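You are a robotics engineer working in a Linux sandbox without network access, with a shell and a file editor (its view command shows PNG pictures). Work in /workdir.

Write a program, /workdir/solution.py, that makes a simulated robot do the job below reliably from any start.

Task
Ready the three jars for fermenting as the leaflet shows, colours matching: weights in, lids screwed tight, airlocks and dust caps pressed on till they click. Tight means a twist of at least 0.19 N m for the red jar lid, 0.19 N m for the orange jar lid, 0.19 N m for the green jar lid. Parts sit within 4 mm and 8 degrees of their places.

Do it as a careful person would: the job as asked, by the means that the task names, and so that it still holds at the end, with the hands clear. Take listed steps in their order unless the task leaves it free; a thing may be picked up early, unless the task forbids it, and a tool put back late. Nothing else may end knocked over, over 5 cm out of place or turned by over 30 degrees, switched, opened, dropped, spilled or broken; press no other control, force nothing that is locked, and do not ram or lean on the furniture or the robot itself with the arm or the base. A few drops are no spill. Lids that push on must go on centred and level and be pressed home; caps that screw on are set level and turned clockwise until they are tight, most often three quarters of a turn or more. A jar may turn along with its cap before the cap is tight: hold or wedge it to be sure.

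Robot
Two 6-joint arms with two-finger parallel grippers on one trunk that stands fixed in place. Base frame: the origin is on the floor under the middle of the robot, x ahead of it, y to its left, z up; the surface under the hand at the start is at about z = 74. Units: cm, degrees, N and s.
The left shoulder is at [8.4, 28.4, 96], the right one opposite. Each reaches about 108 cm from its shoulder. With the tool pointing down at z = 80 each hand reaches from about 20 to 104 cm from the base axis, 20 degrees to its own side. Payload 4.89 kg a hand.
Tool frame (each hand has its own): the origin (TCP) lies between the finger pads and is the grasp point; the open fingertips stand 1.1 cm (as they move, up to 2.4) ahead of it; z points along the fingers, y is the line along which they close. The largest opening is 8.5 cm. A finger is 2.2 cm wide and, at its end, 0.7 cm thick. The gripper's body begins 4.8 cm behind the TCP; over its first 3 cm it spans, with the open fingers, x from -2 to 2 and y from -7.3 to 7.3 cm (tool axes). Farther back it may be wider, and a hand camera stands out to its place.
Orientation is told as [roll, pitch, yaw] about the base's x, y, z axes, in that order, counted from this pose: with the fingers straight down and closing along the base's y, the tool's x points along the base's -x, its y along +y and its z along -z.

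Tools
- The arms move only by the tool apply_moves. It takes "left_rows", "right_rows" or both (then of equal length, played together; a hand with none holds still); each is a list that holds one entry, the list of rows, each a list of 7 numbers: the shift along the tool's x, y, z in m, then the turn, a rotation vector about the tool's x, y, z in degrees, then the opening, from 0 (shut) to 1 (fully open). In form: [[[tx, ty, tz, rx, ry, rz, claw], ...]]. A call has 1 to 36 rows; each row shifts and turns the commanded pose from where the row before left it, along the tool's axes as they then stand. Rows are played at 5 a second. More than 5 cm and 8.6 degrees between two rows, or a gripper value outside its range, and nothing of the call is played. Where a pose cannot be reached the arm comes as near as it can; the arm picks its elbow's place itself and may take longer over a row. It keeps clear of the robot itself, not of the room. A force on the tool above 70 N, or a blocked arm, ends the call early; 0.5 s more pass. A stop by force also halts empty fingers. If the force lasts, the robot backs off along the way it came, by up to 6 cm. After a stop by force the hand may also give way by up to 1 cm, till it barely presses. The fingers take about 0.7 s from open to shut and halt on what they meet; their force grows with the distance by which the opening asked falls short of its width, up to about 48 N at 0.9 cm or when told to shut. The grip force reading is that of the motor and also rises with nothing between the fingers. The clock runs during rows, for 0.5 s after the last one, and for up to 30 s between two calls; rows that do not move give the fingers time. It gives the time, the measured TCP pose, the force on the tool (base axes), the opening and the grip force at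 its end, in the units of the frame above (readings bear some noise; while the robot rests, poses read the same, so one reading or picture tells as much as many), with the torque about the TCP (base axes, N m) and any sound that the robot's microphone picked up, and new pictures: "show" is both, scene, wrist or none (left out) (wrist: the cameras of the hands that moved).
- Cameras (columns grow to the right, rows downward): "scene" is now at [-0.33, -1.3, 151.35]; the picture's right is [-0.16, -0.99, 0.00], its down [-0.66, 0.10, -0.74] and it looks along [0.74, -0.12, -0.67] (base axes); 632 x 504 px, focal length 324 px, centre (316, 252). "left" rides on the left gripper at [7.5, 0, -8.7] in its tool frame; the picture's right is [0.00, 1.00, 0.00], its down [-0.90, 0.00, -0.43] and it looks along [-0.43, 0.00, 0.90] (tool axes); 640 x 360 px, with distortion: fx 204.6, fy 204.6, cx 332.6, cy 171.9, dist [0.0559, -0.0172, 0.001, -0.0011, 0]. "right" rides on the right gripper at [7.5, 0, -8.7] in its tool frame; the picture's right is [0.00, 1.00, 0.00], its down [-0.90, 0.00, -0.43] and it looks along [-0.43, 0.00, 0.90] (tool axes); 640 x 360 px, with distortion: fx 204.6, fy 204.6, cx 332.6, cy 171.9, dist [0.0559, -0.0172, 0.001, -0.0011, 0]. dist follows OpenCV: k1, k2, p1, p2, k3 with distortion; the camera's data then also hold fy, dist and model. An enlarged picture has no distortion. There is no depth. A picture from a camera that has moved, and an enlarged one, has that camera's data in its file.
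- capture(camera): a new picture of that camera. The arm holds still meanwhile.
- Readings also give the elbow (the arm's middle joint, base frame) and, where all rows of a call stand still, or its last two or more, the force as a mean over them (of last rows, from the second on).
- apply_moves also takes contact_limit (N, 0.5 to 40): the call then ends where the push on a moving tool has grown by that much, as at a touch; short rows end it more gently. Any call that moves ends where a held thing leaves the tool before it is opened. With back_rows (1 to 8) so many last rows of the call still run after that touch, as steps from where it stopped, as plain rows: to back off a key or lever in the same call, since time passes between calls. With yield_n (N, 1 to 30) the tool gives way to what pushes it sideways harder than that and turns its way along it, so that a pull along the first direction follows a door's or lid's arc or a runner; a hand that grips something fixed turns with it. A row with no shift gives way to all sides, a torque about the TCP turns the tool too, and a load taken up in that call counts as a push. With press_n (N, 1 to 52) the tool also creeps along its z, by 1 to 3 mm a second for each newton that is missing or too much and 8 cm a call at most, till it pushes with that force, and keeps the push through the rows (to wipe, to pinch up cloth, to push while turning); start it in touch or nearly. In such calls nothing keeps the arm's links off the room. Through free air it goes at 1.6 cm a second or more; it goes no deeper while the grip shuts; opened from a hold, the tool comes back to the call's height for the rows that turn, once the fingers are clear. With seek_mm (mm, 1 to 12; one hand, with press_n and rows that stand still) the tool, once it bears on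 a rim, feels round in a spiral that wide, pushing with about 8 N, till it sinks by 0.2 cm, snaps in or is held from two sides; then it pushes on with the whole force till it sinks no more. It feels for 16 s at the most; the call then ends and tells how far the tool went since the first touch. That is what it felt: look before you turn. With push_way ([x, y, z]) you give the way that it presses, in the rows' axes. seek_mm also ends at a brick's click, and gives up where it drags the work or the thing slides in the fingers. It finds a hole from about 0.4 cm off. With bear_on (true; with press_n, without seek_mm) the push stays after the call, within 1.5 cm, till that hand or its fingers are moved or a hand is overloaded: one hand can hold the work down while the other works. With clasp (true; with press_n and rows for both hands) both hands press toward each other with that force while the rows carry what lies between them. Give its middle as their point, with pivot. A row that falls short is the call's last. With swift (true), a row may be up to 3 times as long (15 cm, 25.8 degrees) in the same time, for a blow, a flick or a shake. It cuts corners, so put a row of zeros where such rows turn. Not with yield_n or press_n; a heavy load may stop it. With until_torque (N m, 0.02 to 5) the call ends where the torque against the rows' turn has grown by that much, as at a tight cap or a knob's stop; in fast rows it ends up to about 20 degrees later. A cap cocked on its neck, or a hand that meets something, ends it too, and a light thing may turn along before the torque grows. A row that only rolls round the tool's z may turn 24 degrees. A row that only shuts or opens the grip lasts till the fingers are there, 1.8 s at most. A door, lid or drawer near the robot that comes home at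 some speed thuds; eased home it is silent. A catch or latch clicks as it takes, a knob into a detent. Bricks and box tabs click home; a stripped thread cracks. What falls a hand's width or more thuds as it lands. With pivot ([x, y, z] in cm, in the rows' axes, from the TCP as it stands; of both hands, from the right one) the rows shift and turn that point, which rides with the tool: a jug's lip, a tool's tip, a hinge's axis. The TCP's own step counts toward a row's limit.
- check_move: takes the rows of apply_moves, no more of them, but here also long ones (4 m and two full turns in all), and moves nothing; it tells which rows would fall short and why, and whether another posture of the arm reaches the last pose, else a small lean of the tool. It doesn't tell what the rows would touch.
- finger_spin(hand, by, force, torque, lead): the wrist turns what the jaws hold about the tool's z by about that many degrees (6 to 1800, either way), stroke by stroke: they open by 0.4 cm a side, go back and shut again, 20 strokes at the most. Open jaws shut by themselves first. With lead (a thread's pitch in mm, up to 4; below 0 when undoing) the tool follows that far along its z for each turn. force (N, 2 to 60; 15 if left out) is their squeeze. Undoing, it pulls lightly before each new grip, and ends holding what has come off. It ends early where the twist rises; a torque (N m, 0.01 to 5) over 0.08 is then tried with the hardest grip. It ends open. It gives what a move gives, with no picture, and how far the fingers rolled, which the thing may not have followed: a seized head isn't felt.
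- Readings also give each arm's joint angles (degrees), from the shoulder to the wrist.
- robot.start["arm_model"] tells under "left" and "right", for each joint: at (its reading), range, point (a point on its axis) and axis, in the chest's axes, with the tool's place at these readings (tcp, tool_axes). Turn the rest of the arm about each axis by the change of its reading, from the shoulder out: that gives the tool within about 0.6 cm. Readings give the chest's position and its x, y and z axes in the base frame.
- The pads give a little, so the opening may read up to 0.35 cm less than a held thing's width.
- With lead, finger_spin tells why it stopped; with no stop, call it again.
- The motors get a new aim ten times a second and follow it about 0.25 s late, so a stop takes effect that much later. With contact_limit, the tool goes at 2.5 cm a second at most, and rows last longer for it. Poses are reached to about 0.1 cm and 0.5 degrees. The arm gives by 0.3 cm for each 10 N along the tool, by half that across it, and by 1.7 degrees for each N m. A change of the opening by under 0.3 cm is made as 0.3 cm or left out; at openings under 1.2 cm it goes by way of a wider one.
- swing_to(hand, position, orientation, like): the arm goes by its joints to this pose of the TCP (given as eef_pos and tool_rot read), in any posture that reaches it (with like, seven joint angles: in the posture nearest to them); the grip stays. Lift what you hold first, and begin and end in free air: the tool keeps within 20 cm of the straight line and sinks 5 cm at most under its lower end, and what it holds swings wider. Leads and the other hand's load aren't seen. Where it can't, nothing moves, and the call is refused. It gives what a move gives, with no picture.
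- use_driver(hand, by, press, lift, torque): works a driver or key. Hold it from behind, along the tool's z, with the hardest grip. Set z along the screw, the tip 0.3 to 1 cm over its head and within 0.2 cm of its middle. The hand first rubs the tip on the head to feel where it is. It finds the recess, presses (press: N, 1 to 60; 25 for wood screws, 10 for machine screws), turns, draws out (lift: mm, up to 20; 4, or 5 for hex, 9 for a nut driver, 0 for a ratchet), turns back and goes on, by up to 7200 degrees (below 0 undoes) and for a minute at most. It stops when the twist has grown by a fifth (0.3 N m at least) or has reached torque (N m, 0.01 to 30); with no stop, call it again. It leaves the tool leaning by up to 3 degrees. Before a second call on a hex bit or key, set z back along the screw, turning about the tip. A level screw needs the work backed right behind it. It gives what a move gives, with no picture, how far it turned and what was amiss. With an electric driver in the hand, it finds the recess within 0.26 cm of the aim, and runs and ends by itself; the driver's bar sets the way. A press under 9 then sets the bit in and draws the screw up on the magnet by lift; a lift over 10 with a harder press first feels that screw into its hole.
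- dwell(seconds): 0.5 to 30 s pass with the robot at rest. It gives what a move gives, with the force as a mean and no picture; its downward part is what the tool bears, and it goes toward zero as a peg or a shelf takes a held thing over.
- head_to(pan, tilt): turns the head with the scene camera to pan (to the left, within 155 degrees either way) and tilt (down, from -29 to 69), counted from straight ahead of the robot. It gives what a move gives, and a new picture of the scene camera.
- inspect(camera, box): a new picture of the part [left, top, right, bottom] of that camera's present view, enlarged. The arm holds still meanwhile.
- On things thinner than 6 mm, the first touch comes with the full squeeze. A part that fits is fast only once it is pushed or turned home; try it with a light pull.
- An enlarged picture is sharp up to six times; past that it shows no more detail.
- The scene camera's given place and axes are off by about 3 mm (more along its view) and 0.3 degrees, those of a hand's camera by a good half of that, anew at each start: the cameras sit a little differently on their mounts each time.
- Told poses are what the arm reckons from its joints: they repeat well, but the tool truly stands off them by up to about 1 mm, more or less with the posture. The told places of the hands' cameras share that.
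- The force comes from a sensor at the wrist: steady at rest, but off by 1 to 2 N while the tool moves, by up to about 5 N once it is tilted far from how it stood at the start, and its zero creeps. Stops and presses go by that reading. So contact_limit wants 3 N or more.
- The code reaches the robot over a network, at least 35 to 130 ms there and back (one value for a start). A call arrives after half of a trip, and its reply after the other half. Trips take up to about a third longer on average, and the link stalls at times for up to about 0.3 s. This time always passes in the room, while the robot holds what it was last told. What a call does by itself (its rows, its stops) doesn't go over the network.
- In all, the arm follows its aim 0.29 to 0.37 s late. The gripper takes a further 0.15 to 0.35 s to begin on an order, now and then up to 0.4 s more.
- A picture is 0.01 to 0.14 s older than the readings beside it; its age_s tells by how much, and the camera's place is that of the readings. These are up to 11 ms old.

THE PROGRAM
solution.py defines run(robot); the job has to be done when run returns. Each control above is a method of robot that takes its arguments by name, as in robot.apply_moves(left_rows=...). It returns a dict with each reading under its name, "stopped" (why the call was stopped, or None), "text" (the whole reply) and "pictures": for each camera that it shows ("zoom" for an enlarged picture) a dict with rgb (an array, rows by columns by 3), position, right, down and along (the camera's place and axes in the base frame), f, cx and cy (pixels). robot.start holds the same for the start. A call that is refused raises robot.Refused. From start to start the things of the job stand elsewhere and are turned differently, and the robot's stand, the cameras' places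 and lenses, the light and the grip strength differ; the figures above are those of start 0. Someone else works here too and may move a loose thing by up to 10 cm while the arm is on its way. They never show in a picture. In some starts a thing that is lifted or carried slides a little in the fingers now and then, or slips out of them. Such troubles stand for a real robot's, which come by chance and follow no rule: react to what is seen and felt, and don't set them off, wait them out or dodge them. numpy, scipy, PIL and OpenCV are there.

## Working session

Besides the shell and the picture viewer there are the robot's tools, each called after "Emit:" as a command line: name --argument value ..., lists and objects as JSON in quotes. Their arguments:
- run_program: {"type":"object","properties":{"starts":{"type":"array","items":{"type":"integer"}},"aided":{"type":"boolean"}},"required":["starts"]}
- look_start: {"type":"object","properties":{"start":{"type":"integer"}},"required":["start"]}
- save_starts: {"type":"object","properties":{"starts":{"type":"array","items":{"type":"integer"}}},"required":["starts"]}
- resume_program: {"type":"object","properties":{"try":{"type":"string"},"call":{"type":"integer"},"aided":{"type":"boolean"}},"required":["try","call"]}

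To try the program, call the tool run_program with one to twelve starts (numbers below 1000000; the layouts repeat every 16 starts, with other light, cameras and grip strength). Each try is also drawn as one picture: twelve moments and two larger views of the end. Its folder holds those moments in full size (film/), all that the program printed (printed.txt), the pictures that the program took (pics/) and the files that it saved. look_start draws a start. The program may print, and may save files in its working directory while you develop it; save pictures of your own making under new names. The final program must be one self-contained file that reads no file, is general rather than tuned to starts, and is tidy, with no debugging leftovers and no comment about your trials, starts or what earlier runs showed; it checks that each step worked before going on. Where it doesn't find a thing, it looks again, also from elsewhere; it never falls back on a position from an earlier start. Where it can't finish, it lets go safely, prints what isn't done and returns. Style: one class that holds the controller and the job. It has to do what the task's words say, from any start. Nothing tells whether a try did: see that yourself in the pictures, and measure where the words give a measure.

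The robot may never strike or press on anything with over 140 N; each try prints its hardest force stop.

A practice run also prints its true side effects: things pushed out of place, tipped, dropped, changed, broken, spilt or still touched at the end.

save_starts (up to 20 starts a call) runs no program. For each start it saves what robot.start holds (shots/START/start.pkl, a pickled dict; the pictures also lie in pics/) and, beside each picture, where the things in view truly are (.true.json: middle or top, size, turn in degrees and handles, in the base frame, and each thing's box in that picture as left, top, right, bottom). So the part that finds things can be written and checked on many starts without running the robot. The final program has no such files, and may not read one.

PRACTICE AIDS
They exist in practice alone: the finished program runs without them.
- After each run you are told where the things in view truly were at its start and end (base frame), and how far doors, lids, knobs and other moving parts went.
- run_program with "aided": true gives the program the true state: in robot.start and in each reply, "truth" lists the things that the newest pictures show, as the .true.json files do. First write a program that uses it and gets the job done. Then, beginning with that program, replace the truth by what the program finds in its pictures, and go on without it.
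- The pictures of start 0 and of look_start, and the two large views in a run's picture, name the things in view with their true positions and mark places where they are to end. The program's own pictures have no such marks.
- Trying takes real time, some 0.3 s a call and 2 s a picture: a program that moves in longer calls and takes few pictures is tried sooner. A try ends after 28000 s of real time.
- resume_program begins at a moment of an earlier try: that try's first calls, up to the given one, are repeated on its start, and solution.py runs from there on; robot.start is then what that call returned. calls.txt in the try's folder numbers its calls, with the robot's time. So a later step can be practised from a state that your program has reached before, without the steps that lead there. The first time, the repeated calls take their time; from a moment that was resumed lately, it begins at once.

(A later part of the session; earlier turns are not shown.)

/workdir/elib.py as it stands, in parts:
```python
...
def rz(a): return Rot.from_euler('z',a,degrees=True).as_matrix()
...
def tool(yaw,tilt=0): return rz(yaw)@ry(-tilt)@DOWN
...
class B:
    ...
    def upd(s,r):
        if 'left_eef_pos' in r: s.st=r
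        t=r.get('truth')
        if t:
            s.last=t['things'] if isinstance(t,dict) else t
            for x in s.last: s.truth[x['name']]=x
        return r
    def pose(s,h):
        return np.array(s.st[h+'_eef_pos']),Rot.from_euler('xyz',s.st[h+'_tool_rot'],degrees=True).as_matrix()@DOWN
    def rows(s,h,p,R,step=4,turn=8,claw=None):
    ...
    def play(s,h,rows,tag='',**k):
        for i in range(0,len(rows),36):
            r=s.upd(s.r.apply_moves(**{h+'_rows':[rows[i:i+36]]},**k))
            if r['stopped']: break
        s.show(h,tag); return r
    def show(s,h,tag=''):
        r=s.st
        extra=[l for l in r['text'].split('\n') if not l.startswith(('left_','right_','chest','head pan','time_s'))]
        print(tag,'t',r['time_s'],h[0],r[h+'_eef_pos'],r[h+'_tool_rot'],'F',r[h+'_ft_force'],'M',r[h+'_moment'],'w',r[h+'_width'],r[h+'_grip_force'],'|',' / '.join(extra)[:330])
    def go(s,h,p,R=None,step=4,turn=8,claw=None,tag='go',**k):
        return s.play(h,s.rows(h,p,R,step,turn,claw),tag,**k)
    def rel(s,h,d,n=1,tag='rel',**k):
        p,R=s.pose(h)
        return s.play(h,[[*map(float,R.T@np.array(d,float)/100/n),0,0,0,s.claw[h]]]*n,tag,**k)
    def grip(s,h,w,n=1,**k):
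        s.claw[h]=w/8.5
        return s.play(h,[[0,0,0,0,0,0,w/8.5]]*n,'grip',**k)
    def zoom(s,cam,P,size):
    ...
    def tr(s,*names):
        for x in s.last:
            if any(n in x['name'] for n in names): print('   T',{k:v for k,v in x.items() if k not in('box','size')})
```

View /workdir/v/a.png

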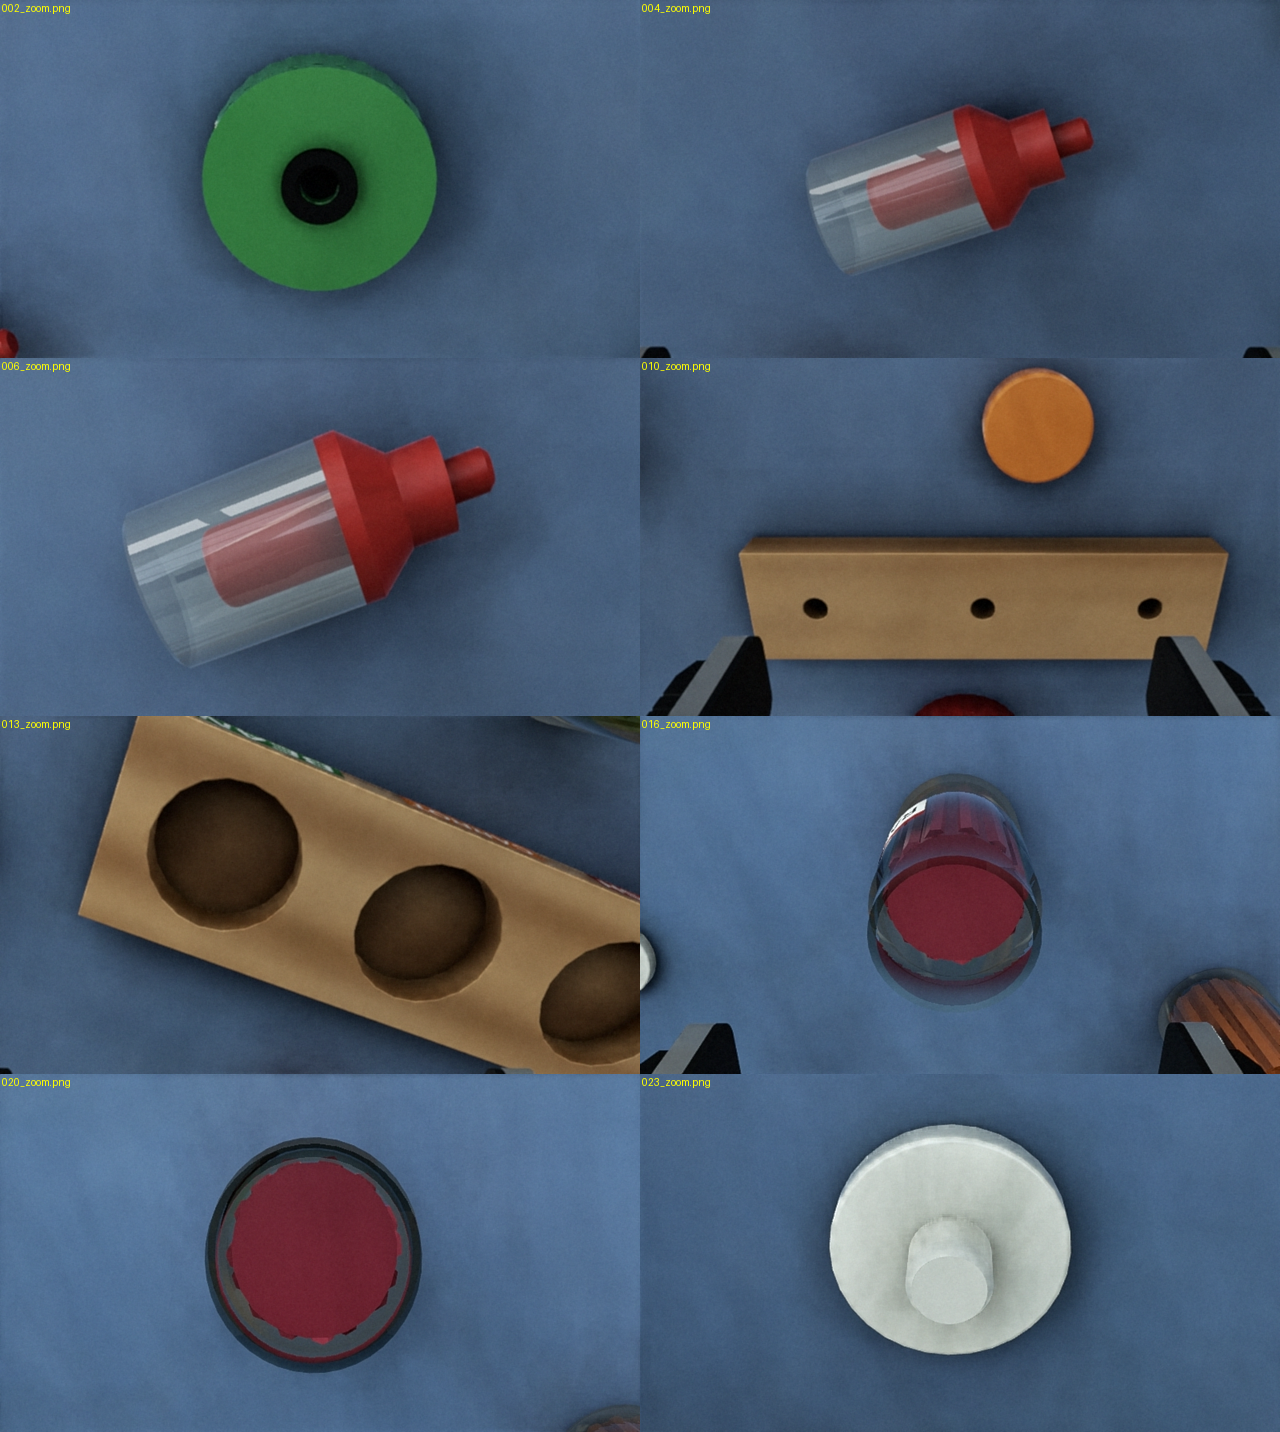

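View /workdir/v/b.png

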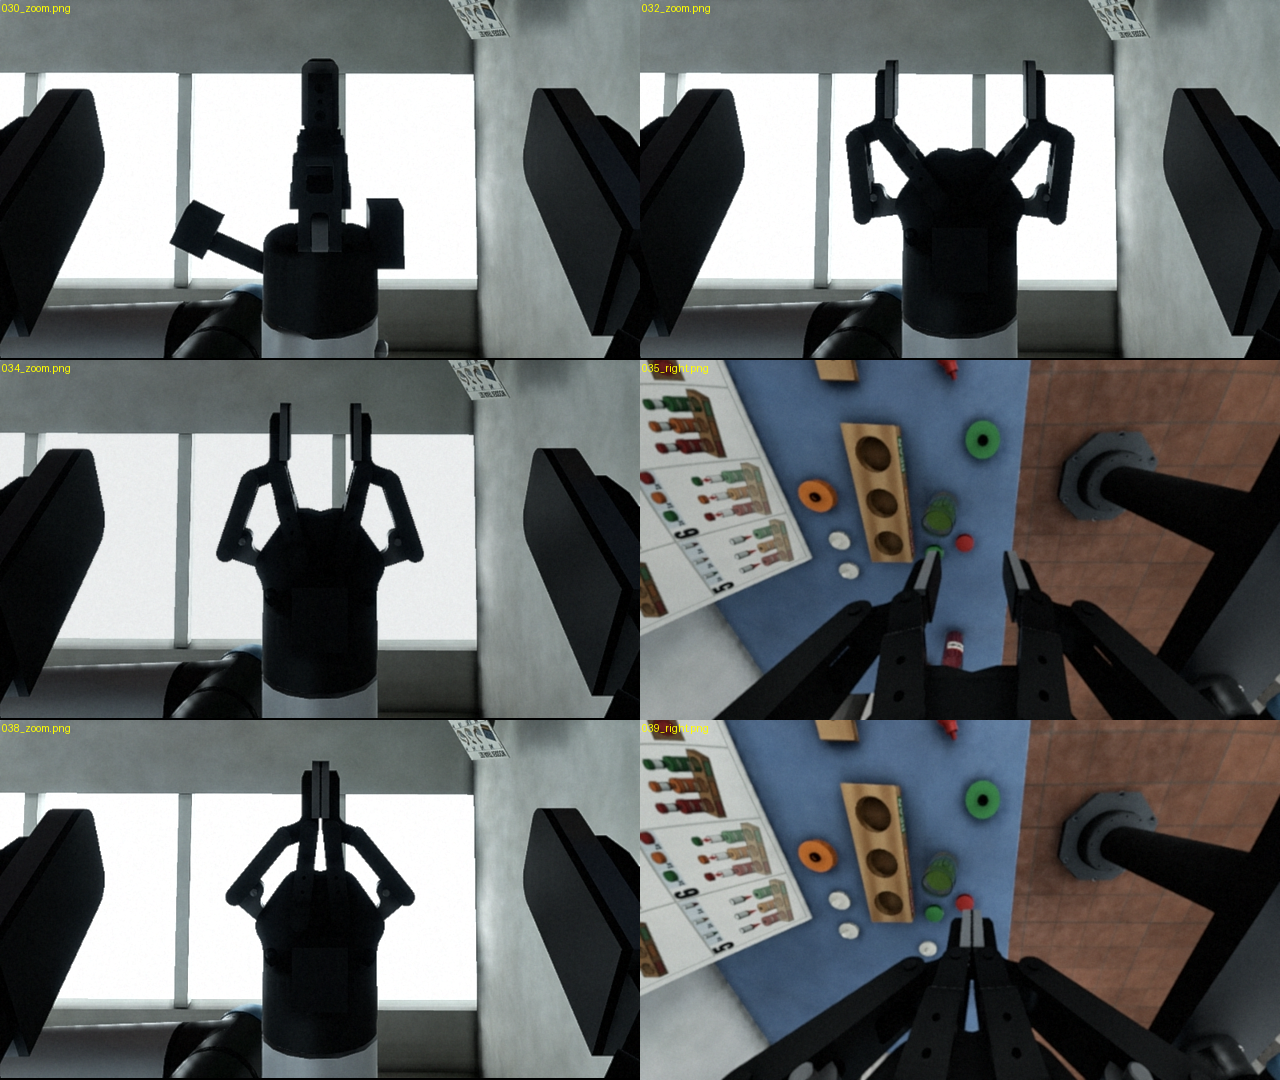

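```bash
cd /workdir; cat > u.py <<'E'
import json,numpy as np,cv2
def load(path):
    path=path.replace('.png','')
    c=json.load(open(path+'.json')); c={k:(np.array(v) if isinstance(v,list) else v) for k,v in c.items()}
    c['rgb']=cv2.imread(path+'.png')[:,:,::-1].copy(); return c
def proj(c,P):
    v=(np.asarray(P,float)-c['position'])@np.array([c['right'],c['down'],c['along']]).T
    x=v[...,0]/v[...,2]; y=v[...,1]/v[...,2]
    if 'dist' in c:
        k1,k2,p1,p2,k3=c['dist']; r=x*x+y*y; g=1+k1*r+k2*r*r
        x,y=x*g+2*p1*x*y+p2*(r+2*x*x),y*g+p1*(r+2*y*y)+2*p2*x*y
    return np.stack([c['cx']+c['f']*x-.5,c['cy']+c['f']*y-.5],-1)
def rect(c,o,a,b,ra,rb,s,gam=1):
    A,Bq=np.meshgrid(np.arange(ra[0],ra[1],1/s),np.arange(rb[0],rb[1],1/s))
    uv=proj(c,np.array(o)+A[...,None]*np.array(a)+Bq[...,None]*np.array(b)).astype(np.float32)
    im=cv2.remap(c['rgb'],uv[...,0],uv[...,1],cv2.INTER_CUBIC)[:,:,::-1]
    im=(255*(im/255.)**gam).astype(np.uint8).copy(); g=im.copy()
    for x in range(int(np.ceil(ra[0])),int(ra[1])+1):
        X=int(round((x-ra[0])*s)); cv2.line(g,(X,0),(X,9999),(0,255,255),1); cv2.putText(im,str(x),(X+1,10),0,.35,(0,0,255))
    for y in range(int(np.ceil(rb[0])),int(rb[1])+1):
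        Y=int(round((y-rb[0])*s)); cv2.line(g,(0,Y),(9999,Y),(0,255,255),1); cv2.putText(im,str(y),(0,Y-1),0,.35,(0,0,255))
    return cv2.addWeighted(im,.78,g,.22,0)
E
python3 -c "
from u import *
d='runs/003_start1/pics/'
o=[70,-15.04,105]
a=[rect(load(d+'030_zoom'),o,[-1,0,0],[0,0,-1],(-8,11),(-17,3),33,.5)]+[rect(load(d+n+'_zoom'),o,[-1,0,0],[0,0,-1],(-9,10),(-17,3),33,.5) for n in('032','034','038')]
cv2.imwrite('v/a.png',np.vstack([np.hstack(a[:2]),np.hstack(a[2:])]))
t=np.radians(-70+180)
a=[rect(load(d+'006_zoom'),[73.8,-33,75.6],[np.cos(t),np.sin(t),0],[-np.sin(t),np.cos(t),0],(-4,4),(-3,3),80),
rect(load(d+'002_zoom'),[68.2,-21.5,75.6],[0,1,0],[1,0,0],(-4,4),(-3,3),80,.7),
rect(load(d+'020_zoom'),[74.9,28.3,84.5],[0,1,0],[1,0,0],(-4,4),(-3,3),80,.7),
rect(load(d+'023_zoom'),[80.8,11.6,76.2],[0,1,0],[1,0,0],(-4,4),(-3,3),80,1.5)]
cv2.imwrite('v/b.png',np.vstack([np.hstack(a[:2]),np.hstack(a[2:])]))
"
```

```text
(no output)
```

View /workdir/v/a.png

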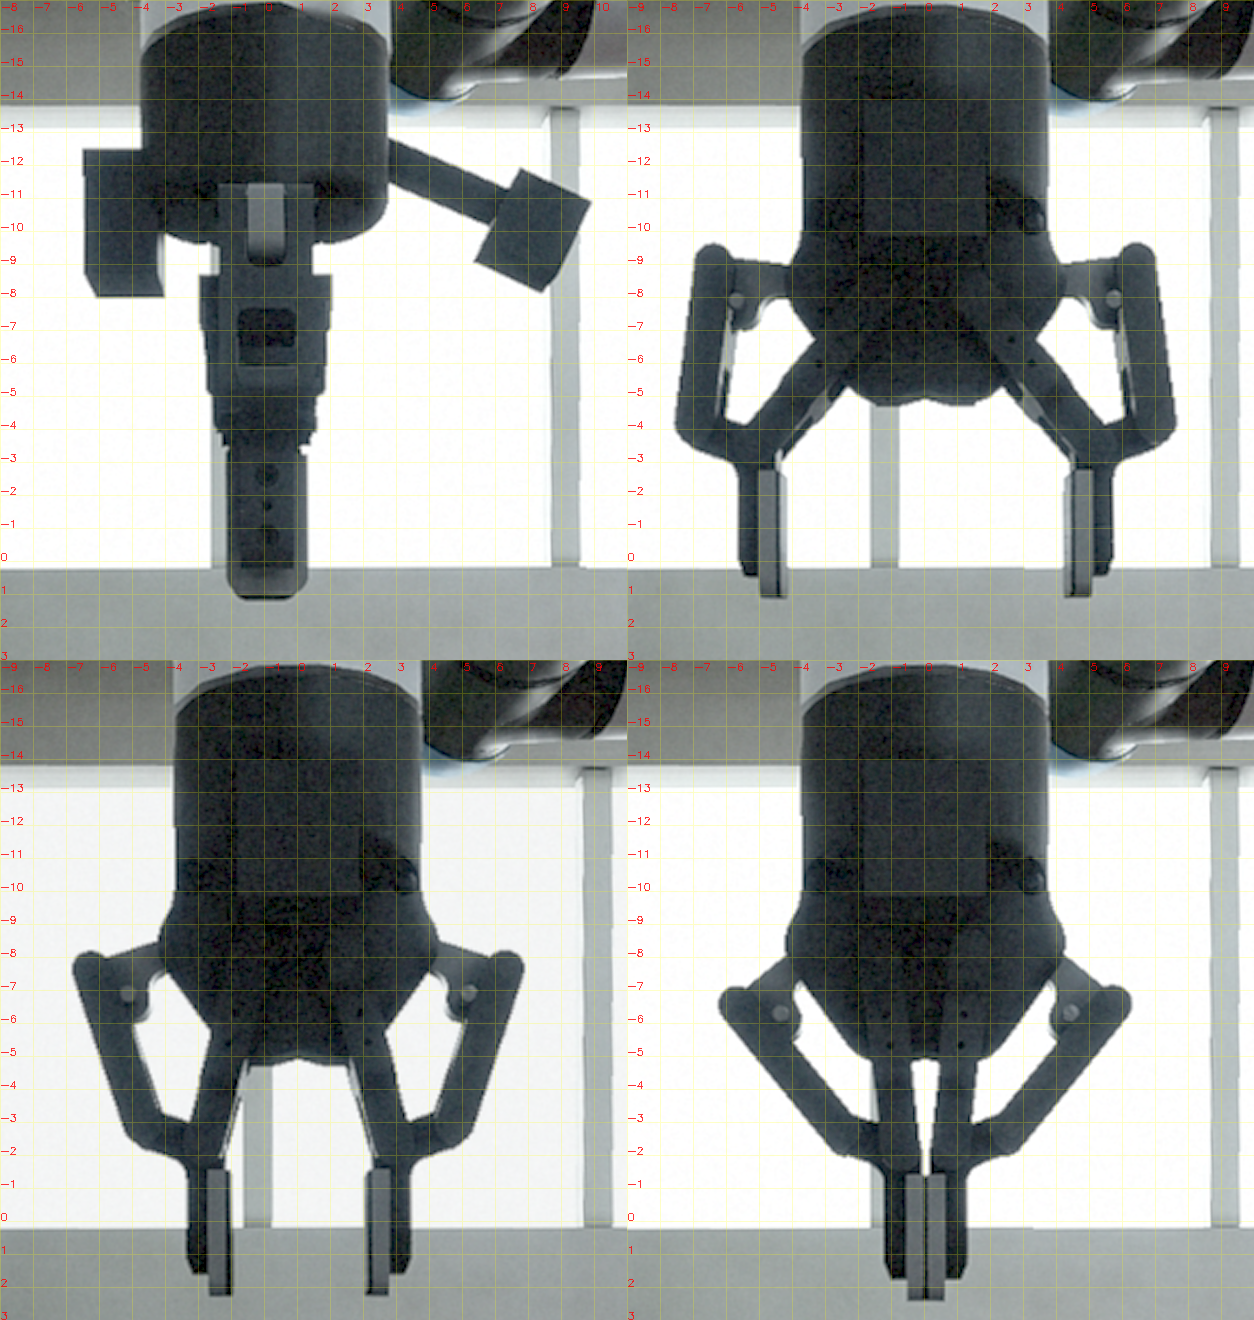

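View /workdir/v/b.png

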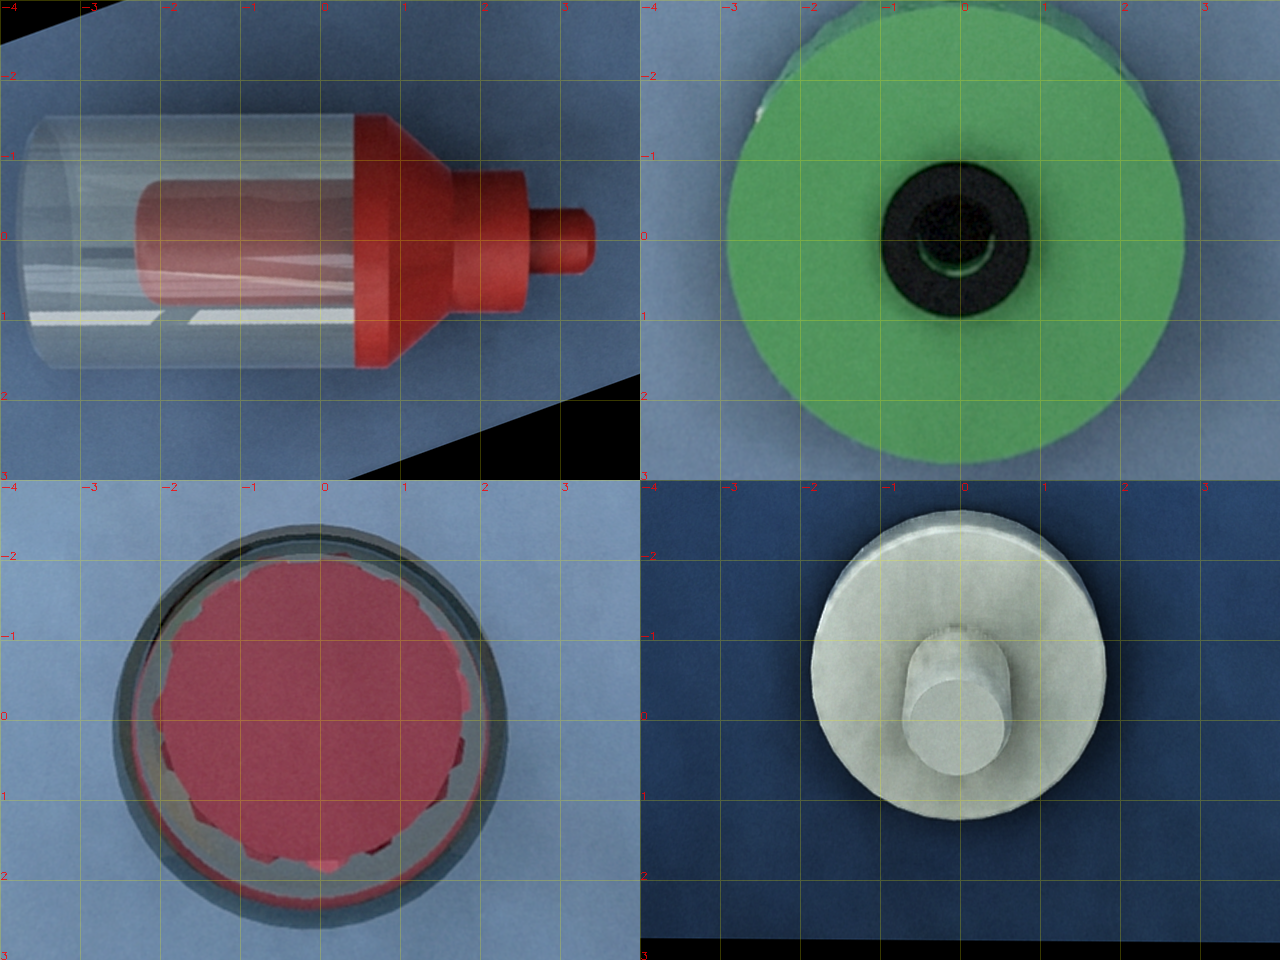

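```bash
cd /workdir
cat > e2.py <<'E'
def run(robot):
    b=B(robot)
    T=lambda n:np.array(b.truth[n]['centre'])
    def tt(*n): b.upd(robot.capture(camera='scene')); b.tr(*n)
    L,R='left','right'
    b.go(R,[65,-45,100],tool(0))
    b.go(L,[83.2,24.8,92],tool(0),claw=7.5); b.go(L,[83.2,24.8,83],tool(0),step=2); b.grip(L,0)
    b.rel(L,[0,0,5],3); tt('carrot')
    b.go(L,[80,-9.7,88],tool(0)); b.go(L,[80,-9.7,86.5],tool(0)); tt('carrot')
    b.rel(L,[0,0,-4],10,contact_limit=6); tt('carrot','holder'); b.grip(L,7.5); b.rel(L,[0,0,8],3)
    b.go(L,[70.2,7.5,92],tool(-90),claw=3.5); b.go(L,[70.2,7.5,78],tool(-90),step=2); b.grip(L,0); b.rel(L,[0,0,12],4)
    b.go(L,[80,-9.7,90.5],tool(-90)); b.go(L,[80,-9.7,90],tool(-90)); tt('weight'); b.zoom(L,[80,-9.7,86],8)
    b.rel(L,[0,0,-5],14,contact_limit=4); tt('weight','carrot'); b.grip(L,1.9);  b.rel(L,[0,0,5],6); tt('weight','carrot')
    b.go(L,[65,25,100],tool(0),claw=8.5)
    b.go(R,[74.5,-42.5,82],tool(140),claw=7.5); b.go(R,[74.5,-42.5,76.35],tool(140),step=2); b.grip(R,0); b.rel(R,[0,0,13],4)
    b.go(R,[80,-9.7,89.5],tool(170)); b.go(R,[80,-9.7,88.5],tool(170)); tt('orange jar'); b.zoom(R,[80,-9.7,86],10)
    b.rel(R,[0,0,-4],12,contact_limit=5); tt('orange jar','carrot')
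    for i in range(5):
        b.play(R,[[0,0,0,0,0,10,0]]*6,'turn',press_n=6,until_torque=.3); tt('orange jar','carrot','holder')
    for i in range(2):
        b.upd(robot.finger_spin(hand=R,by=360,force=30,torque=.3,lead=3)); b.show(R,'spin'); tt('orange jar','carrot','holder')
E
cat elib.py e2.py > solution.py
```

```text
(no output)
```

Emit:
run_program --starts '[0]' --aided true

```text
start 0: the program ran to its end; ended at 128 s after 51 calls; force stops 0; side effects: none; picture: runs/004_start0/film.png
truly, at the start (base frame, cm): jar holder middle [80.0, -9.7, 75.4], turned 6.0 degrees; radish jar middle [105.0, 14.6, 79.2], turned -58.0 degrees; pickling weight middle [70.2, 7.5, 75.1], turned -159.0 degrees; carrot jar middle [83.2, 24.8, 79.2], turned -118.0 degrees; pickling weight middle [91.8, 12.2, 75.1], turned -121.0 degrees; bean jar middle [68.3, 18.0, 79.2], turned 80.0 degrees; pickling weight middle [69.8, 31.4, 75.1], turned -76.0 degrees; red jar lid middle [71.0, -54.6, 74.9], turned 180.0 degrees; red airlock middle [74.7, -23.5, 75.6], turned 126.0 degrees; red dust cap middle [101.2, 6.1, 74.7], turned -79.0 degrees; orange jar lid middle [74.5, -42.5, 74.9], turned -17.0 degrees; orange airlock middle [89.3, -59.1, 75.6], turned -64.0 degrees; orange dust cap middle [86.6, 1.4, 74.7], turned 50.0 degrees; green jar lid middle [67.6, -33.1, 74.9], turned 126.0 degrees; green airlock middle [93.0, -22.0, 75.6], turned -109.0 degrees; green dust cap middle [76.9, -31.8, 74.7], turned -9.0 degrees
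truly, at the end (base frame, cm): jar holder middle [80.0, -9.7, 75.4], turned 6.0 degrees; radish jar middle [105.0, 14.6, 79.2], turned -58.0 degrees; pickling weight middle [80.0, -9.7, 83.5], turned -35.0 degrees; carrot jar middle [79.9, -9.8, 80.0], turned 7.0 degrees; pickling weight middle [91.8, 12.2, 75.1], turned -121.0 degrees; bean jar middle [68.3, 18.0, 79.2], turned 80.0 degrees; pickling weight middle [69.8, 31.4, 75.1], turned -76.0 degrees; red jar lid middle [71.0, -54.6, 74.9], turned 180.0 degrees; red airlock middle [74.7, -23.5, 75.6], turned 126.0 degrees; red dust cap middle [101.2, 6.1, 74.7], turned -79.0 degrees; orange jar lid middle [79.9, -9.8, 85.0], turned 73.0 degrees; orange dust cap middle [86.6, 1.4, 74.7], turned 50.0 degrees; green jar lid middle [67.6, -33.1, 74.9], turned 126.0 degrees; green airlock middle [93.0, -22.0, 75.6], turned -109.0 degrees; green dust cap middle [76.9, -31.8, 74.7], turned -9.0 degrees; fermenting set leaflet middle [113.5, -22.5, 87.3], turned -85.0 degrees
4.4, 86.3]}
turn t 62.1 r [80.13, -9.8, 86.69] [-0.4, -0.3, -9.9] F [0.8, -1.5, 6.9] M [0.1, 0.06, 0.05] w 5.72 47.3 | right joints allow a turn about the tool's z of: [150.0, -200.0]
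   T {'name': 'jar holder', 'centre': [80.0, -9.7, 75.4], 'yaw': 6.0, 'tilt': 0, 'foot_top_z': [74.0, 76.8]}
   T {'name': 'carrot jar', 'centre': [80.1, -9.8, 80.1], 'yaw': -126.0, 'tilt': 0, 'foot_top_z': [74.8, 85.3]}
   T {'name': 'orange jar lid', 'centre': [80.1, -9.8, 85.3], 'yaw': -167.0, 'tilt': 0, 'foot_top_z': [84.3, 86.3]}
turn t 64.4 r [80.1, -9.82, 86.63] [-0.2, -0.3, -70.0] F [-1.1, -3.6, 5.9] M [-0.02, 0.16, 0.05] w 5.72 47.7 | right joints allow a turn about the tool's z of: [90.0, -260.0]
   T {'name': 'jar holder', 'centre': [80.0, -9.7, 75.4], 'yaw': 6.0, 'tilt': 0, 'foot_top_z': [74.0, 76.8]}
   T {'name': 'carrot jar', 'centre': [80.1, -9.8, 80.1], 'yaw': -127.0, 'tilt': 0, 'foot_top_z': [74.8, 85.3]}
   T {'name': 'orange jar lid', 'centre': [80.1, -9.7, 85.2], 'yaw': 133.0, 'tilt': 0, 'foot_top_z': [84.2, 86.2]}
turn t 66.5 r [80.05, -9.79, 86.57] [0.2, -0.2, -129.8] F [-2.8, -1.6, 6.6] M [0.17, 0.21, 0.07] w 5.72 46.7 | right joints allow a turn about the tool's z of: [30.0, -320.0]
   T {'name': 'jar holder', 'centre': [80.0, -9.7, 75.4], 'yaw': 6.0, 'tilt': 0, 'foot_top_z': [74.0, 76.8]}
   T {'name': 'carrot jar', 'centre': [80.1, -9.7, 80.1], 'yaw': -127.0, 'tilt': 0, 'foot_top_z': [74.8, 85.3]}
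   T {'name': 'orange jar lid', 'centre': [80.1, -9.7, 85.2], 'yaw': 74.0, 'tilt': 0, 'foot_top_z': [84.2, 86.1]}
spin t 96.8 r [79.99, -9.81, 86.46] [0.2, 0.0, -130.0] F [-0.4, -0.8, -0.7] M [0.11, -0.05, 0.01] w 7.12 0.1 | fingers rolled: 360.0 / strokes: 3
   T {'name': 'jar holder', 'centre': [80.0, -9.7, 75.4], 'yaw': 6.0, 'tilt': 0, 'foot_top_z': [74.0, 76.8]}
   T {'name': 'carrot jar', 'centre': [79.9, -9.8, 80.0], 'yaw': -4.0, 'tilt': 0, 'foot_top_z': [74.8, 85.3]}
   T {'name': 'orange jar lid', 'centre': [79.9, -9.8, 85.0], 'yaw': 73.0, 'tilt': 0, 'foot_top_z': [84.1, 86.0]}
spin t 127.8 r [79.97, -9.79, 86.44] [0.1, 0.4, -129.9] F [-0.3, -0.5, -0.1] M [0.06, -0.04, 0.02] w 7.12 0.1 | fingers rolled: 360.0 / strokes: 3
   T {'name': 'jar holder', 'centre': [80.0, -9.7, 75.4], 'yaw': 6.0, 'tilt': 0, 'foot_top_z': [74.0, 76.8]}
   T {'name': 'carrot jar', 'centre': [79.9, -9.8, 80.0], 'yaw': 7.0, 'tilt': 0, 'foot_top_z': [74.8, 85.3]}
   T {'name': 'orange jar lid', 'centre': [79.9, -9.8, 85.0], 'yaw': 73.0, 'tilt': 0, 'foot_top_z': [84.0, 85.9]}
```

```bash
cd /workdir; cat > pr.sh <<'E'
d=$(ls -d runs/*/ | tail -1); echo $d; sed -E "s/(left|right) joints allow a turn about the tool's z of: \[[^]]*\]//; s/'(name|centre|foot_top_z)': //g" $d/printed.txt
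E
sh pr.sh
```

```text
runs/004_start0/
go t 2.0 r [64.99, -44.98, 100.03] [0.1, 0.0, 0.0] F [0.4, -0.3, -0.4] M [0.04, 0.07, 0.0] w 8.52 0.1 | 
go t 4.0 l [83.2, 24.86, 91.92] [0.1, 0.2, 0.0] F [-0.1, 0.2, -0.1] M [-0.03, -0.03, 0.01] w 7.52 0.2 | 
go t 5.7 l [83.21, 24.76, 83.07] [-0.1, -0.2, 0.0] F [-0.2, 0.1, 0.2] M [-0.02, -0.03, 0.02] w 7.52 0.0 | 
grip t 8.0 l [83.23, 24.77, 83.11] [-0.2, -0.3, 0.0] F [0.0, 0.3, 0.3] M [-0.08, -0.03, 0.03] w 5.48 47.6 | 
rel t 9.3 l [83.18, 24.77, 88.05] [-0.2, -0.3, 0.0] F [0.1, 0.1, -3.7] M [-0.01, 0.0, -0.02] w 5.48 48.0 | 
   T {'carrot jar', [83.2, 24.8, 84.2], 'yaw': -118.0, 'tilt': 0, [79.0, 89.5]}
go t 12.2 l [80.04, -9.75, 88.02] [0.1, 0.2, 0.0] F [0.0, 0.5, -3.3] M [-0.05, 0.0, 0.0] w 5.48 47.6 | 
go t 13.2 l [80.08, -9.65, 86.54] [0.1, -0.2, 0.0] F [0.2, 0.0, -3.4] M [0.0, 0.01, 0.03] w 5.48 47.2 | 
   T {'carrot jar', [80.0, -9.6, 82.6], 'yaw': -118.0, 'tilt': 0, [77.4, 87.9]}
rel t 15.8 l [80.12, -9.67, 83.89] [0.0, -0.3, 0.0] F [0.4, 0.2, -1.7] M [-0.08, -0.04, 0.02] w 5.48 47.1 |  / stopped in row 9 (left hand): the force on the tool changed by as much as was asked; the commanded pose now lies on the row's line, as far along as the tool got
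   T {'jar holder', [80.0, -9.7, 75.4], 'yaw': 6.0, 'tilt': 0, [74.0, 76.8]}
   T {'carrot jar', [80.1, -9.7, 80.1], 'yaw': -118.0, 'tilt': 0, [74.8, 85.3]}
grip t 17.3 l [80.02, -9.65, 83.92] [0.1, -0.3, 0.0] F [0.4, 0.3, 0.1] M [-0.03, 0.05, 0.01] w 7.52 0.1 | 
rel t 18.9 l [80.07, -9.69, 91.85] [0.0, -0.4, 0.0] F [0.1, 0.1, -0.5] M [-0.02, 0.01, -0.01] w 7.52 0.0 | 
go t 22.1 l [70.18, 7.55, 92.1] [-0.3, -0.3, -90.0] F [0.0, 0.0, 0.0] M [0.02, -0.02, 0.0] w 3.52 0.0 | 
go t 24.5 l [70.22, 7.55, 78.04] [0.1, 0.3, -89.9] F [0.2, 0.1, 0.0] M [-0.01, 0.01, 0.0] w 3.52 0.2 | 
grip t 26.0 l [70.22, 7.56, 78.03] [0.1, 0.3, -89.9] F [0.1, 0.3, -0.1] M [-0.04, 0.0, 0.01] w 1.36 47.9 | 
rel t 27.6 l [70.22, 7.57, 90.04] [0.1, 0.3, -89.9] F [-0.1, -0.1, -0.8] M [0.02, -0.02, -0.01] w 1.36 47.8 | 
go t 29.5 l [79.92, -9.72, 90.38] [-0.2, 0.1, -89.9] F [-0.1, 0.4, -0.7] M [-0.06, 0.0, 0.01] w 1.36 47.5 | 
go t 30.4 l [80.06, -9.7, 90.1] [-0.2, 0.1, -89.9] F [-0.2, 0.2, -0.5] M [-0.03, -0.03, 0.02] w 1.36 48.2 | 
   T {'pickling weight', [80.1, -9.8, 87.2], 'yaw': -159.0, 'tilt': 0, [86.1, 88.3]}
   T {'pickling weight', [91.8, 12.2, 75.1], 'yaw': -121.0, 'tilt': 0, [74.0, 76.2]}
   T {'pickling weight', [69.8, 31.4, 75.1], 'yaw': -76.0, 'tilt': 0, [74.0, 76.2]}
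rel t 33.7 l [80.09, -9.66, 86.38] [-0.1, 0.0, -89.9] F [-0.3, 0.0, 0.8] M [0.02, -0.01, 0.02] w 1.36 47.8 |  / stopped in row 12 (left hand): the force on the tool changed by as much as was asked; the commanded pose now lies on the row's line, as far along as the tool got
   T {'pickling weight', [80.1, -9.8, 83.5], 'yaw': -159.0, 'tilt': 0, [82.4, 84.6]}
   T {'carrot jar', [80.0, -9.6, 80.0], 'yaw': -118.0, 'tilt': 0, [74.8, 85.3]}
   T {'pickling weight', [91.8, 12.2, 75.1], 'yaw': -121.0, 'tilt': 0, [74.0, 76.2]}
   T {'pickling weight', [69.8, 31.4, 75.1], 'yaw': -76.0, 'tilt': 0, [74.0, 76.2]}
grip t 35.2 l [80.08, -9.65, 86.39] [-0.1, 0.1, -90.4] F [-0.6, 0.2, 0.3] M [0.05, -0.05, 0.02] w 1.88 0.1 | 
rel t 37.2 l [80.02, -9.75, 91.37] [0.0, 0.0, -90.4] F [-0.2, 0.0, -0.5] M [0.02, -0.03, -0.01] w 1.92 0.1 | 
   T {'pickling weight', [80.1, -9.8, 83.5], 'yaw': -159.0, 'tilt': 0, [82.4, 84.6]}
   T {'carrot jar', [80.0, -9.7, 80.0], 'yaw': -117.0, 'tilt': 0, [74.8, 85.3]}
   T {'pickling weight', [91.8, 12.2, 75.1], 'yaw': -121.0, 'tilt': 0, [74.0, 76.2]}
   T {'pickling weight', [69.8, 31.4, 75.1], 'yaw': -76.0, 'tilt': 0, [74.0, 76.2]}
go t 40.5 l [64.89, 25.04, 99.93] [-0.1, -0.3, 0.1] F [-0.1, 0.1, -0.4] M [-0.01, -0.04, 0.0] w 8.52 0.0 | 
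go t 44.9 r [74.53, -42.56, 82.02] [0.1, 0.2, 140.2] F [-0.3, -0.3, -0.3] M [0.04, -0.04, 0.02] w 7.52 0.0 | 
go t 46.3 r [74.45, -42.44, 76.33] [-0.2, -0.2, 139.8] F [0.0, -0.1, -0.2] M [0.01, -0.01, 0.03] w 7.52 0.0 | 
grip t 48.3 r [74.45, -42.43, 76.32] [-0.2, -0.2, 139.8] F [-0.4, 0.0, 0.4] M [0.0, -0.05, 0.02] w 5.72 47.1 | 
rel t 49.9 r [74.46, -42.43, 89.35] [-0.2, -0.2, 139.8] F [-0.5, -0.3, -0.8] M [0.04, -0.07, 0.0] w 5.72 47.0 | 
go t 52.5 r [79.94, -9.67, 89.42] [0.0, -0.1, 170.0] F [-0.8, -0.9, -0.9] M [0.14, -0.12, 0.01] w 5.72 46.9 | 
go t 53.5 r [80.09, -9.7, 88.5] [0.0, -0.1, 170.0] F [-0.4, -0.5, -0.5] M [0.07, -0.04, 0.02] w 5.72 47.6 | 
   T {'orange jar lid', [80.1, -9.7, 87.1], 'yaw': 13.0, 'tilt': 0, [86.1, 88.1]}
rel t 55.7 r [80.03, -9.81, 86.88] [0.0, -0.1, 170.0] F [-0.5, -0.1, 0.5] M [0.02, 0.01, 0.02] w 5.72 46.7 |  / stopped in row 7 (right hand): the force on the tool changed by as much as was asked; the commanded pose now lies on the row's line, as far along as the tool got
   T {'carrot jar', [80.1, -9.8, 80.1], 'yaw': -117.0, 'tilt': 0, [74.8, 85.3]}
   T {'orange jar lid', [80.1, -9.8, 85.5], 'yaw': 13.0, 'tilt': 0, [84.5, 86.4]}
turn t 58.0 r [80.12, -9.62, 86.79] [-0.3, 0.1, 110.1] F [-1.0, 0.9, 5.6] M [0.11, 0.02, 0.06] w 5.72 47.0 | 
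   T {'jar holder', [80.0, -9.7, 75.4], 'yaw': 6.0, 'tilt': 0, [74.0, 76.8]}
   T {'carrot jar', [80.1, -9.6, 80.0], 'yaw': -122.0, 'tilt': 0, [74.8, 85.3]}
   T {'orange jar lid', [80.1, -9.7, 85.4], 'yaw': -47.0, 'tilt': 0, [84.4, 86.4]}
turn t 60.0 r [80.17, -9.71, 86.76] [-0.1, -0.2, 50.1] F [1.1, 1.0, 4.8] M [0.07, -0.02, 0.06] w 5.72 46.7 | 
   T {'jar holder', [80.0, -9.7, 75.4], 'yaw': 6.0, 'tilt': 0, [74.0, 76.8]}
   T {'carrot jar', [80.1, -9.7, 80.1], 'yaw': -123.0, 'tilt': 0, [74.8, 85.3]}
   T {'orange jar lid', [80.1, -9.7, 85.4], 'yaw': -107.0, 'tilt': 0, [84.4, 86.3]}
turn t 62.1 r [80.13, -9.8, 86.69] [-0.4, -0.3, -9.9] F [0.8, -1.5, 6.9] M [0.1, 0.06, 0.05] w 5.72 47.3 | 
   T {'jar holder', [80.0, -9.7, 75.4], 'yaw': 6.0, 'tilt': 0, [74.0, 76.8]}
   T {'carrot jar', [80.1, -9.8, 80.1], 'yaw': -126.0, 'tilt': 0, [74.8, 85.3]}
   T {'orange jar lid', [80.1, -9.8, 85.3], 'yaw': -167.0, 'tilt': 0, [84.3, 86.3]}
turn t 64.4 r [80.1, -9.82, 86.63] [-0.2, -0.3, -70.0] F [-1.1, -3.6, 5.9] M [-0.02, 0.16, 0.05] w 5.72 47.7 | 
   T {'jar holder', [80.0, -9.7, 75.4], 'yaw': 6.0, 'tilt': 0, [74.0, 76.8]}
   T {'carrot jar', [80.1, -9.8, 80.1], 'yaw': -127.0, 'tilt': 0, [74.8, 85.3]}
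   T {'orange jar lid', [80.1, -9.7, 85.2], 'yaw': 133.0, 'tilt': 0, [84.2, 86.2]}
turn t 66.5 r [80.05, -9.79, 86.57] [0.2, -0.2, -129.8] F [-2.8, -1.6, 6.6] M [0.17, 0.21, 0.07] w 5.72 46.7 | 
   T {'jar holder', [80.0, -9.7, 75.4], 'yaw': 6.0, 'tilt': 0, [74.0, 76.8]}
   T {'carrot jar', [80.1, -9.7, 80.1], 'yaw': -127.0, 'tilt': 0, [74.8, 85.3]}
   T {'orange jar lid', [80.1, -9.7, 85.2], 'yaw': 74.0, 'tilt': 0, [84.2, 86.1]}
spin t 96.8 r [79.99, -9.81, 86.46] [0.2, 0.0, -130.0] F [-0.4, -0.8, -0.7] M [0.11, -0.05, 0.01] w 7.12 0.1 | fingers rolled: 360.0 / strokes: 3
   T {'jar holder', [80.0, -9.7, 75.4], 'yaw': 6.0, 'tilt': 0, [74.0, 76.8]}
   T {'carrot jar', [79.9, -9.8, 80.0], 'yaw': -4.0, 'tilt': 0, [74.8, 85.3]}
   T {'orange jar lid', [79.9, -9.8, 85.0], 'yaw': 73.0, 'tilt': 0, [84.1, 86.0]}
spin t 127.8 r [79.97, -9.79, 86.44] [0.1, 0.4, -129.9] F [-0.3, -0.5, -0.1] M [0.06, -0.04, 0.02] w 7.12 0.1 | fingers rolled: 360.0 / strokes: 3
   T {'jar holder', [80.0, -9.7, 75.4], 'yaw': 6.0, 'tilt': 0, [74.0, 76.8]}
   T {'carrot jar', [79.9, -9.8, 80.0], 'yaw': 7.0, 'tilt': 0, [74.8, 85.3]}
   T {'orange jar lid', [79.9, -9.8, 85.0], 'yaw': 73.0, 'tilt': 0, [84.0, 85.9]}
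```

```bash
cd /workdir
sed -i "s/print(tag,'t',r\['time_s'\],h\[0\]/extra=[l for l in extra if 'joints allow' not in l]; print(tag,'t',r['time_s'],h[0]/; s/print('   T',{k:v for k,v in x.items() if k not in('box','size')})/print('   T',[v for k,v in x.items() if k not in('box','size')])/" elib.py
cat > e3.py <<'E'
def run(robot):
    b=B(robot)
    def tt(*n): b.upd(robot.capture(camera='scene')); b.tr(*n)
    L,R='left','right'
    b.go(R,[79.9,-9.8,86.44],tool(-10)); b.go(R,[79.9,-9.8,86.44],tool(90)); b.grip(R,0)
    for pn in (8,15,15,25,25,25):
        b.play(R,[[0,0,0,0,0,0,0]]*3+[[0,0,0,0,0,3,0]]*5,'turn%d'%pn,press_n=pn,until_torque=.4); tt('orange jar','carrot')
    b.grip(R,7.5); b.rel(R,[0,0,8],3); tt('orange jar','carrot')
    A=np.array([74.7,-23.5,75.6]); u=rz(126)@[1,0,0]
    Rg=tool(-54,40); g=A+u*1.2-Rg[:,2]*1.5
    b.go(R,g+[0,0,18],tool(0),claw=5.5); b.go(R,g+[0,0,18],Rg)
    b.go(R,A+[0,0,16],tool(-54)); b.go(R,A+[0,0,1.2],tool(-54),step=2); b.grip(R,0); b.rel(R,[0,0,5],2); 
    b.go(R,[75,-42,82],tool(0)); b.go(R,[75,-42,76.8],tool(0),step=1); b.grip(R,5.5); b.rel(R,[0,0,6],2); tt('red air')
    A=np.array(b.truth['red airlock']['centre']); u=np.array([-1,0,0])
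    Rg=tool(0,40); g=A+u*1.2-Rg[:,2]*1.5
    b.go(R,g-Rg[:,2]*5,Rg); b.go(R,g,Rg,step=1,contact_limit=6); b.grip(R,0)
    p,Rg=b.pose(R); tip=Rg.T@(A-u*3.45-p)
    b.rel(R,[0,0,16],5); robot.capture(camera=R)
    Rp=tool(-90,-50)
    b.go(R,np.array([79.9,-20,90])-Rp@tip,Rp); b.go(R,np.array([79.9,-9.8,88])-Rp@tip,Rp); b.go(R,np.array([79.9,-9.8,86.6])-Rp@tip,Rp); tt('red air','orange jar'); b.zoom(R,[79.9,-9.8,87],8)
    b.rel(R,[0,0,-2],10,contact_limit=5); tt('red air')
    for pn in (8,15,25,35):
        b.play(R,[[0,0,0,0,0,0,0]]*5,'press%d'%pn,press_n=pn,push_way=list(map(float,Rp.T@[0,0,-1]))); tt('red air')
    b.grip(R,5.5); b.rel(R,-Rp[:,2]*8,3); tt('red air')
    b.go(R,[76.9,-31.8,95],tool(0),claw=6); b.go(R,[76.9,-31.8,76.6],tool(0),step=2); b.grip(R,0); b.rel(R,[0,0,20],5)
    b.go(R,[79.9,-9.8,97],tool(0)); b.go(R,[79.9,-9.8,95.3],tool(0)); tt('red air','green dust'); b.zoom(R,[79.9,-9.8,92],8)
    b.rel(R,[0,0,-2.4],12,contact_limit=5); tt('red air','green dust')
    for pn in (8,15,25,35):
        b.play(R,[[0,0,0,0,0,0,0]]*5,'press%d'%pn,press_n=pn); tt('red air','green dust')
    b.grip(R,6); b.rel(R,[0,0,5],2); tt('red air','green dust')
E
cat elib.py e3.py > solution.py
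```

```text
(no output)
```

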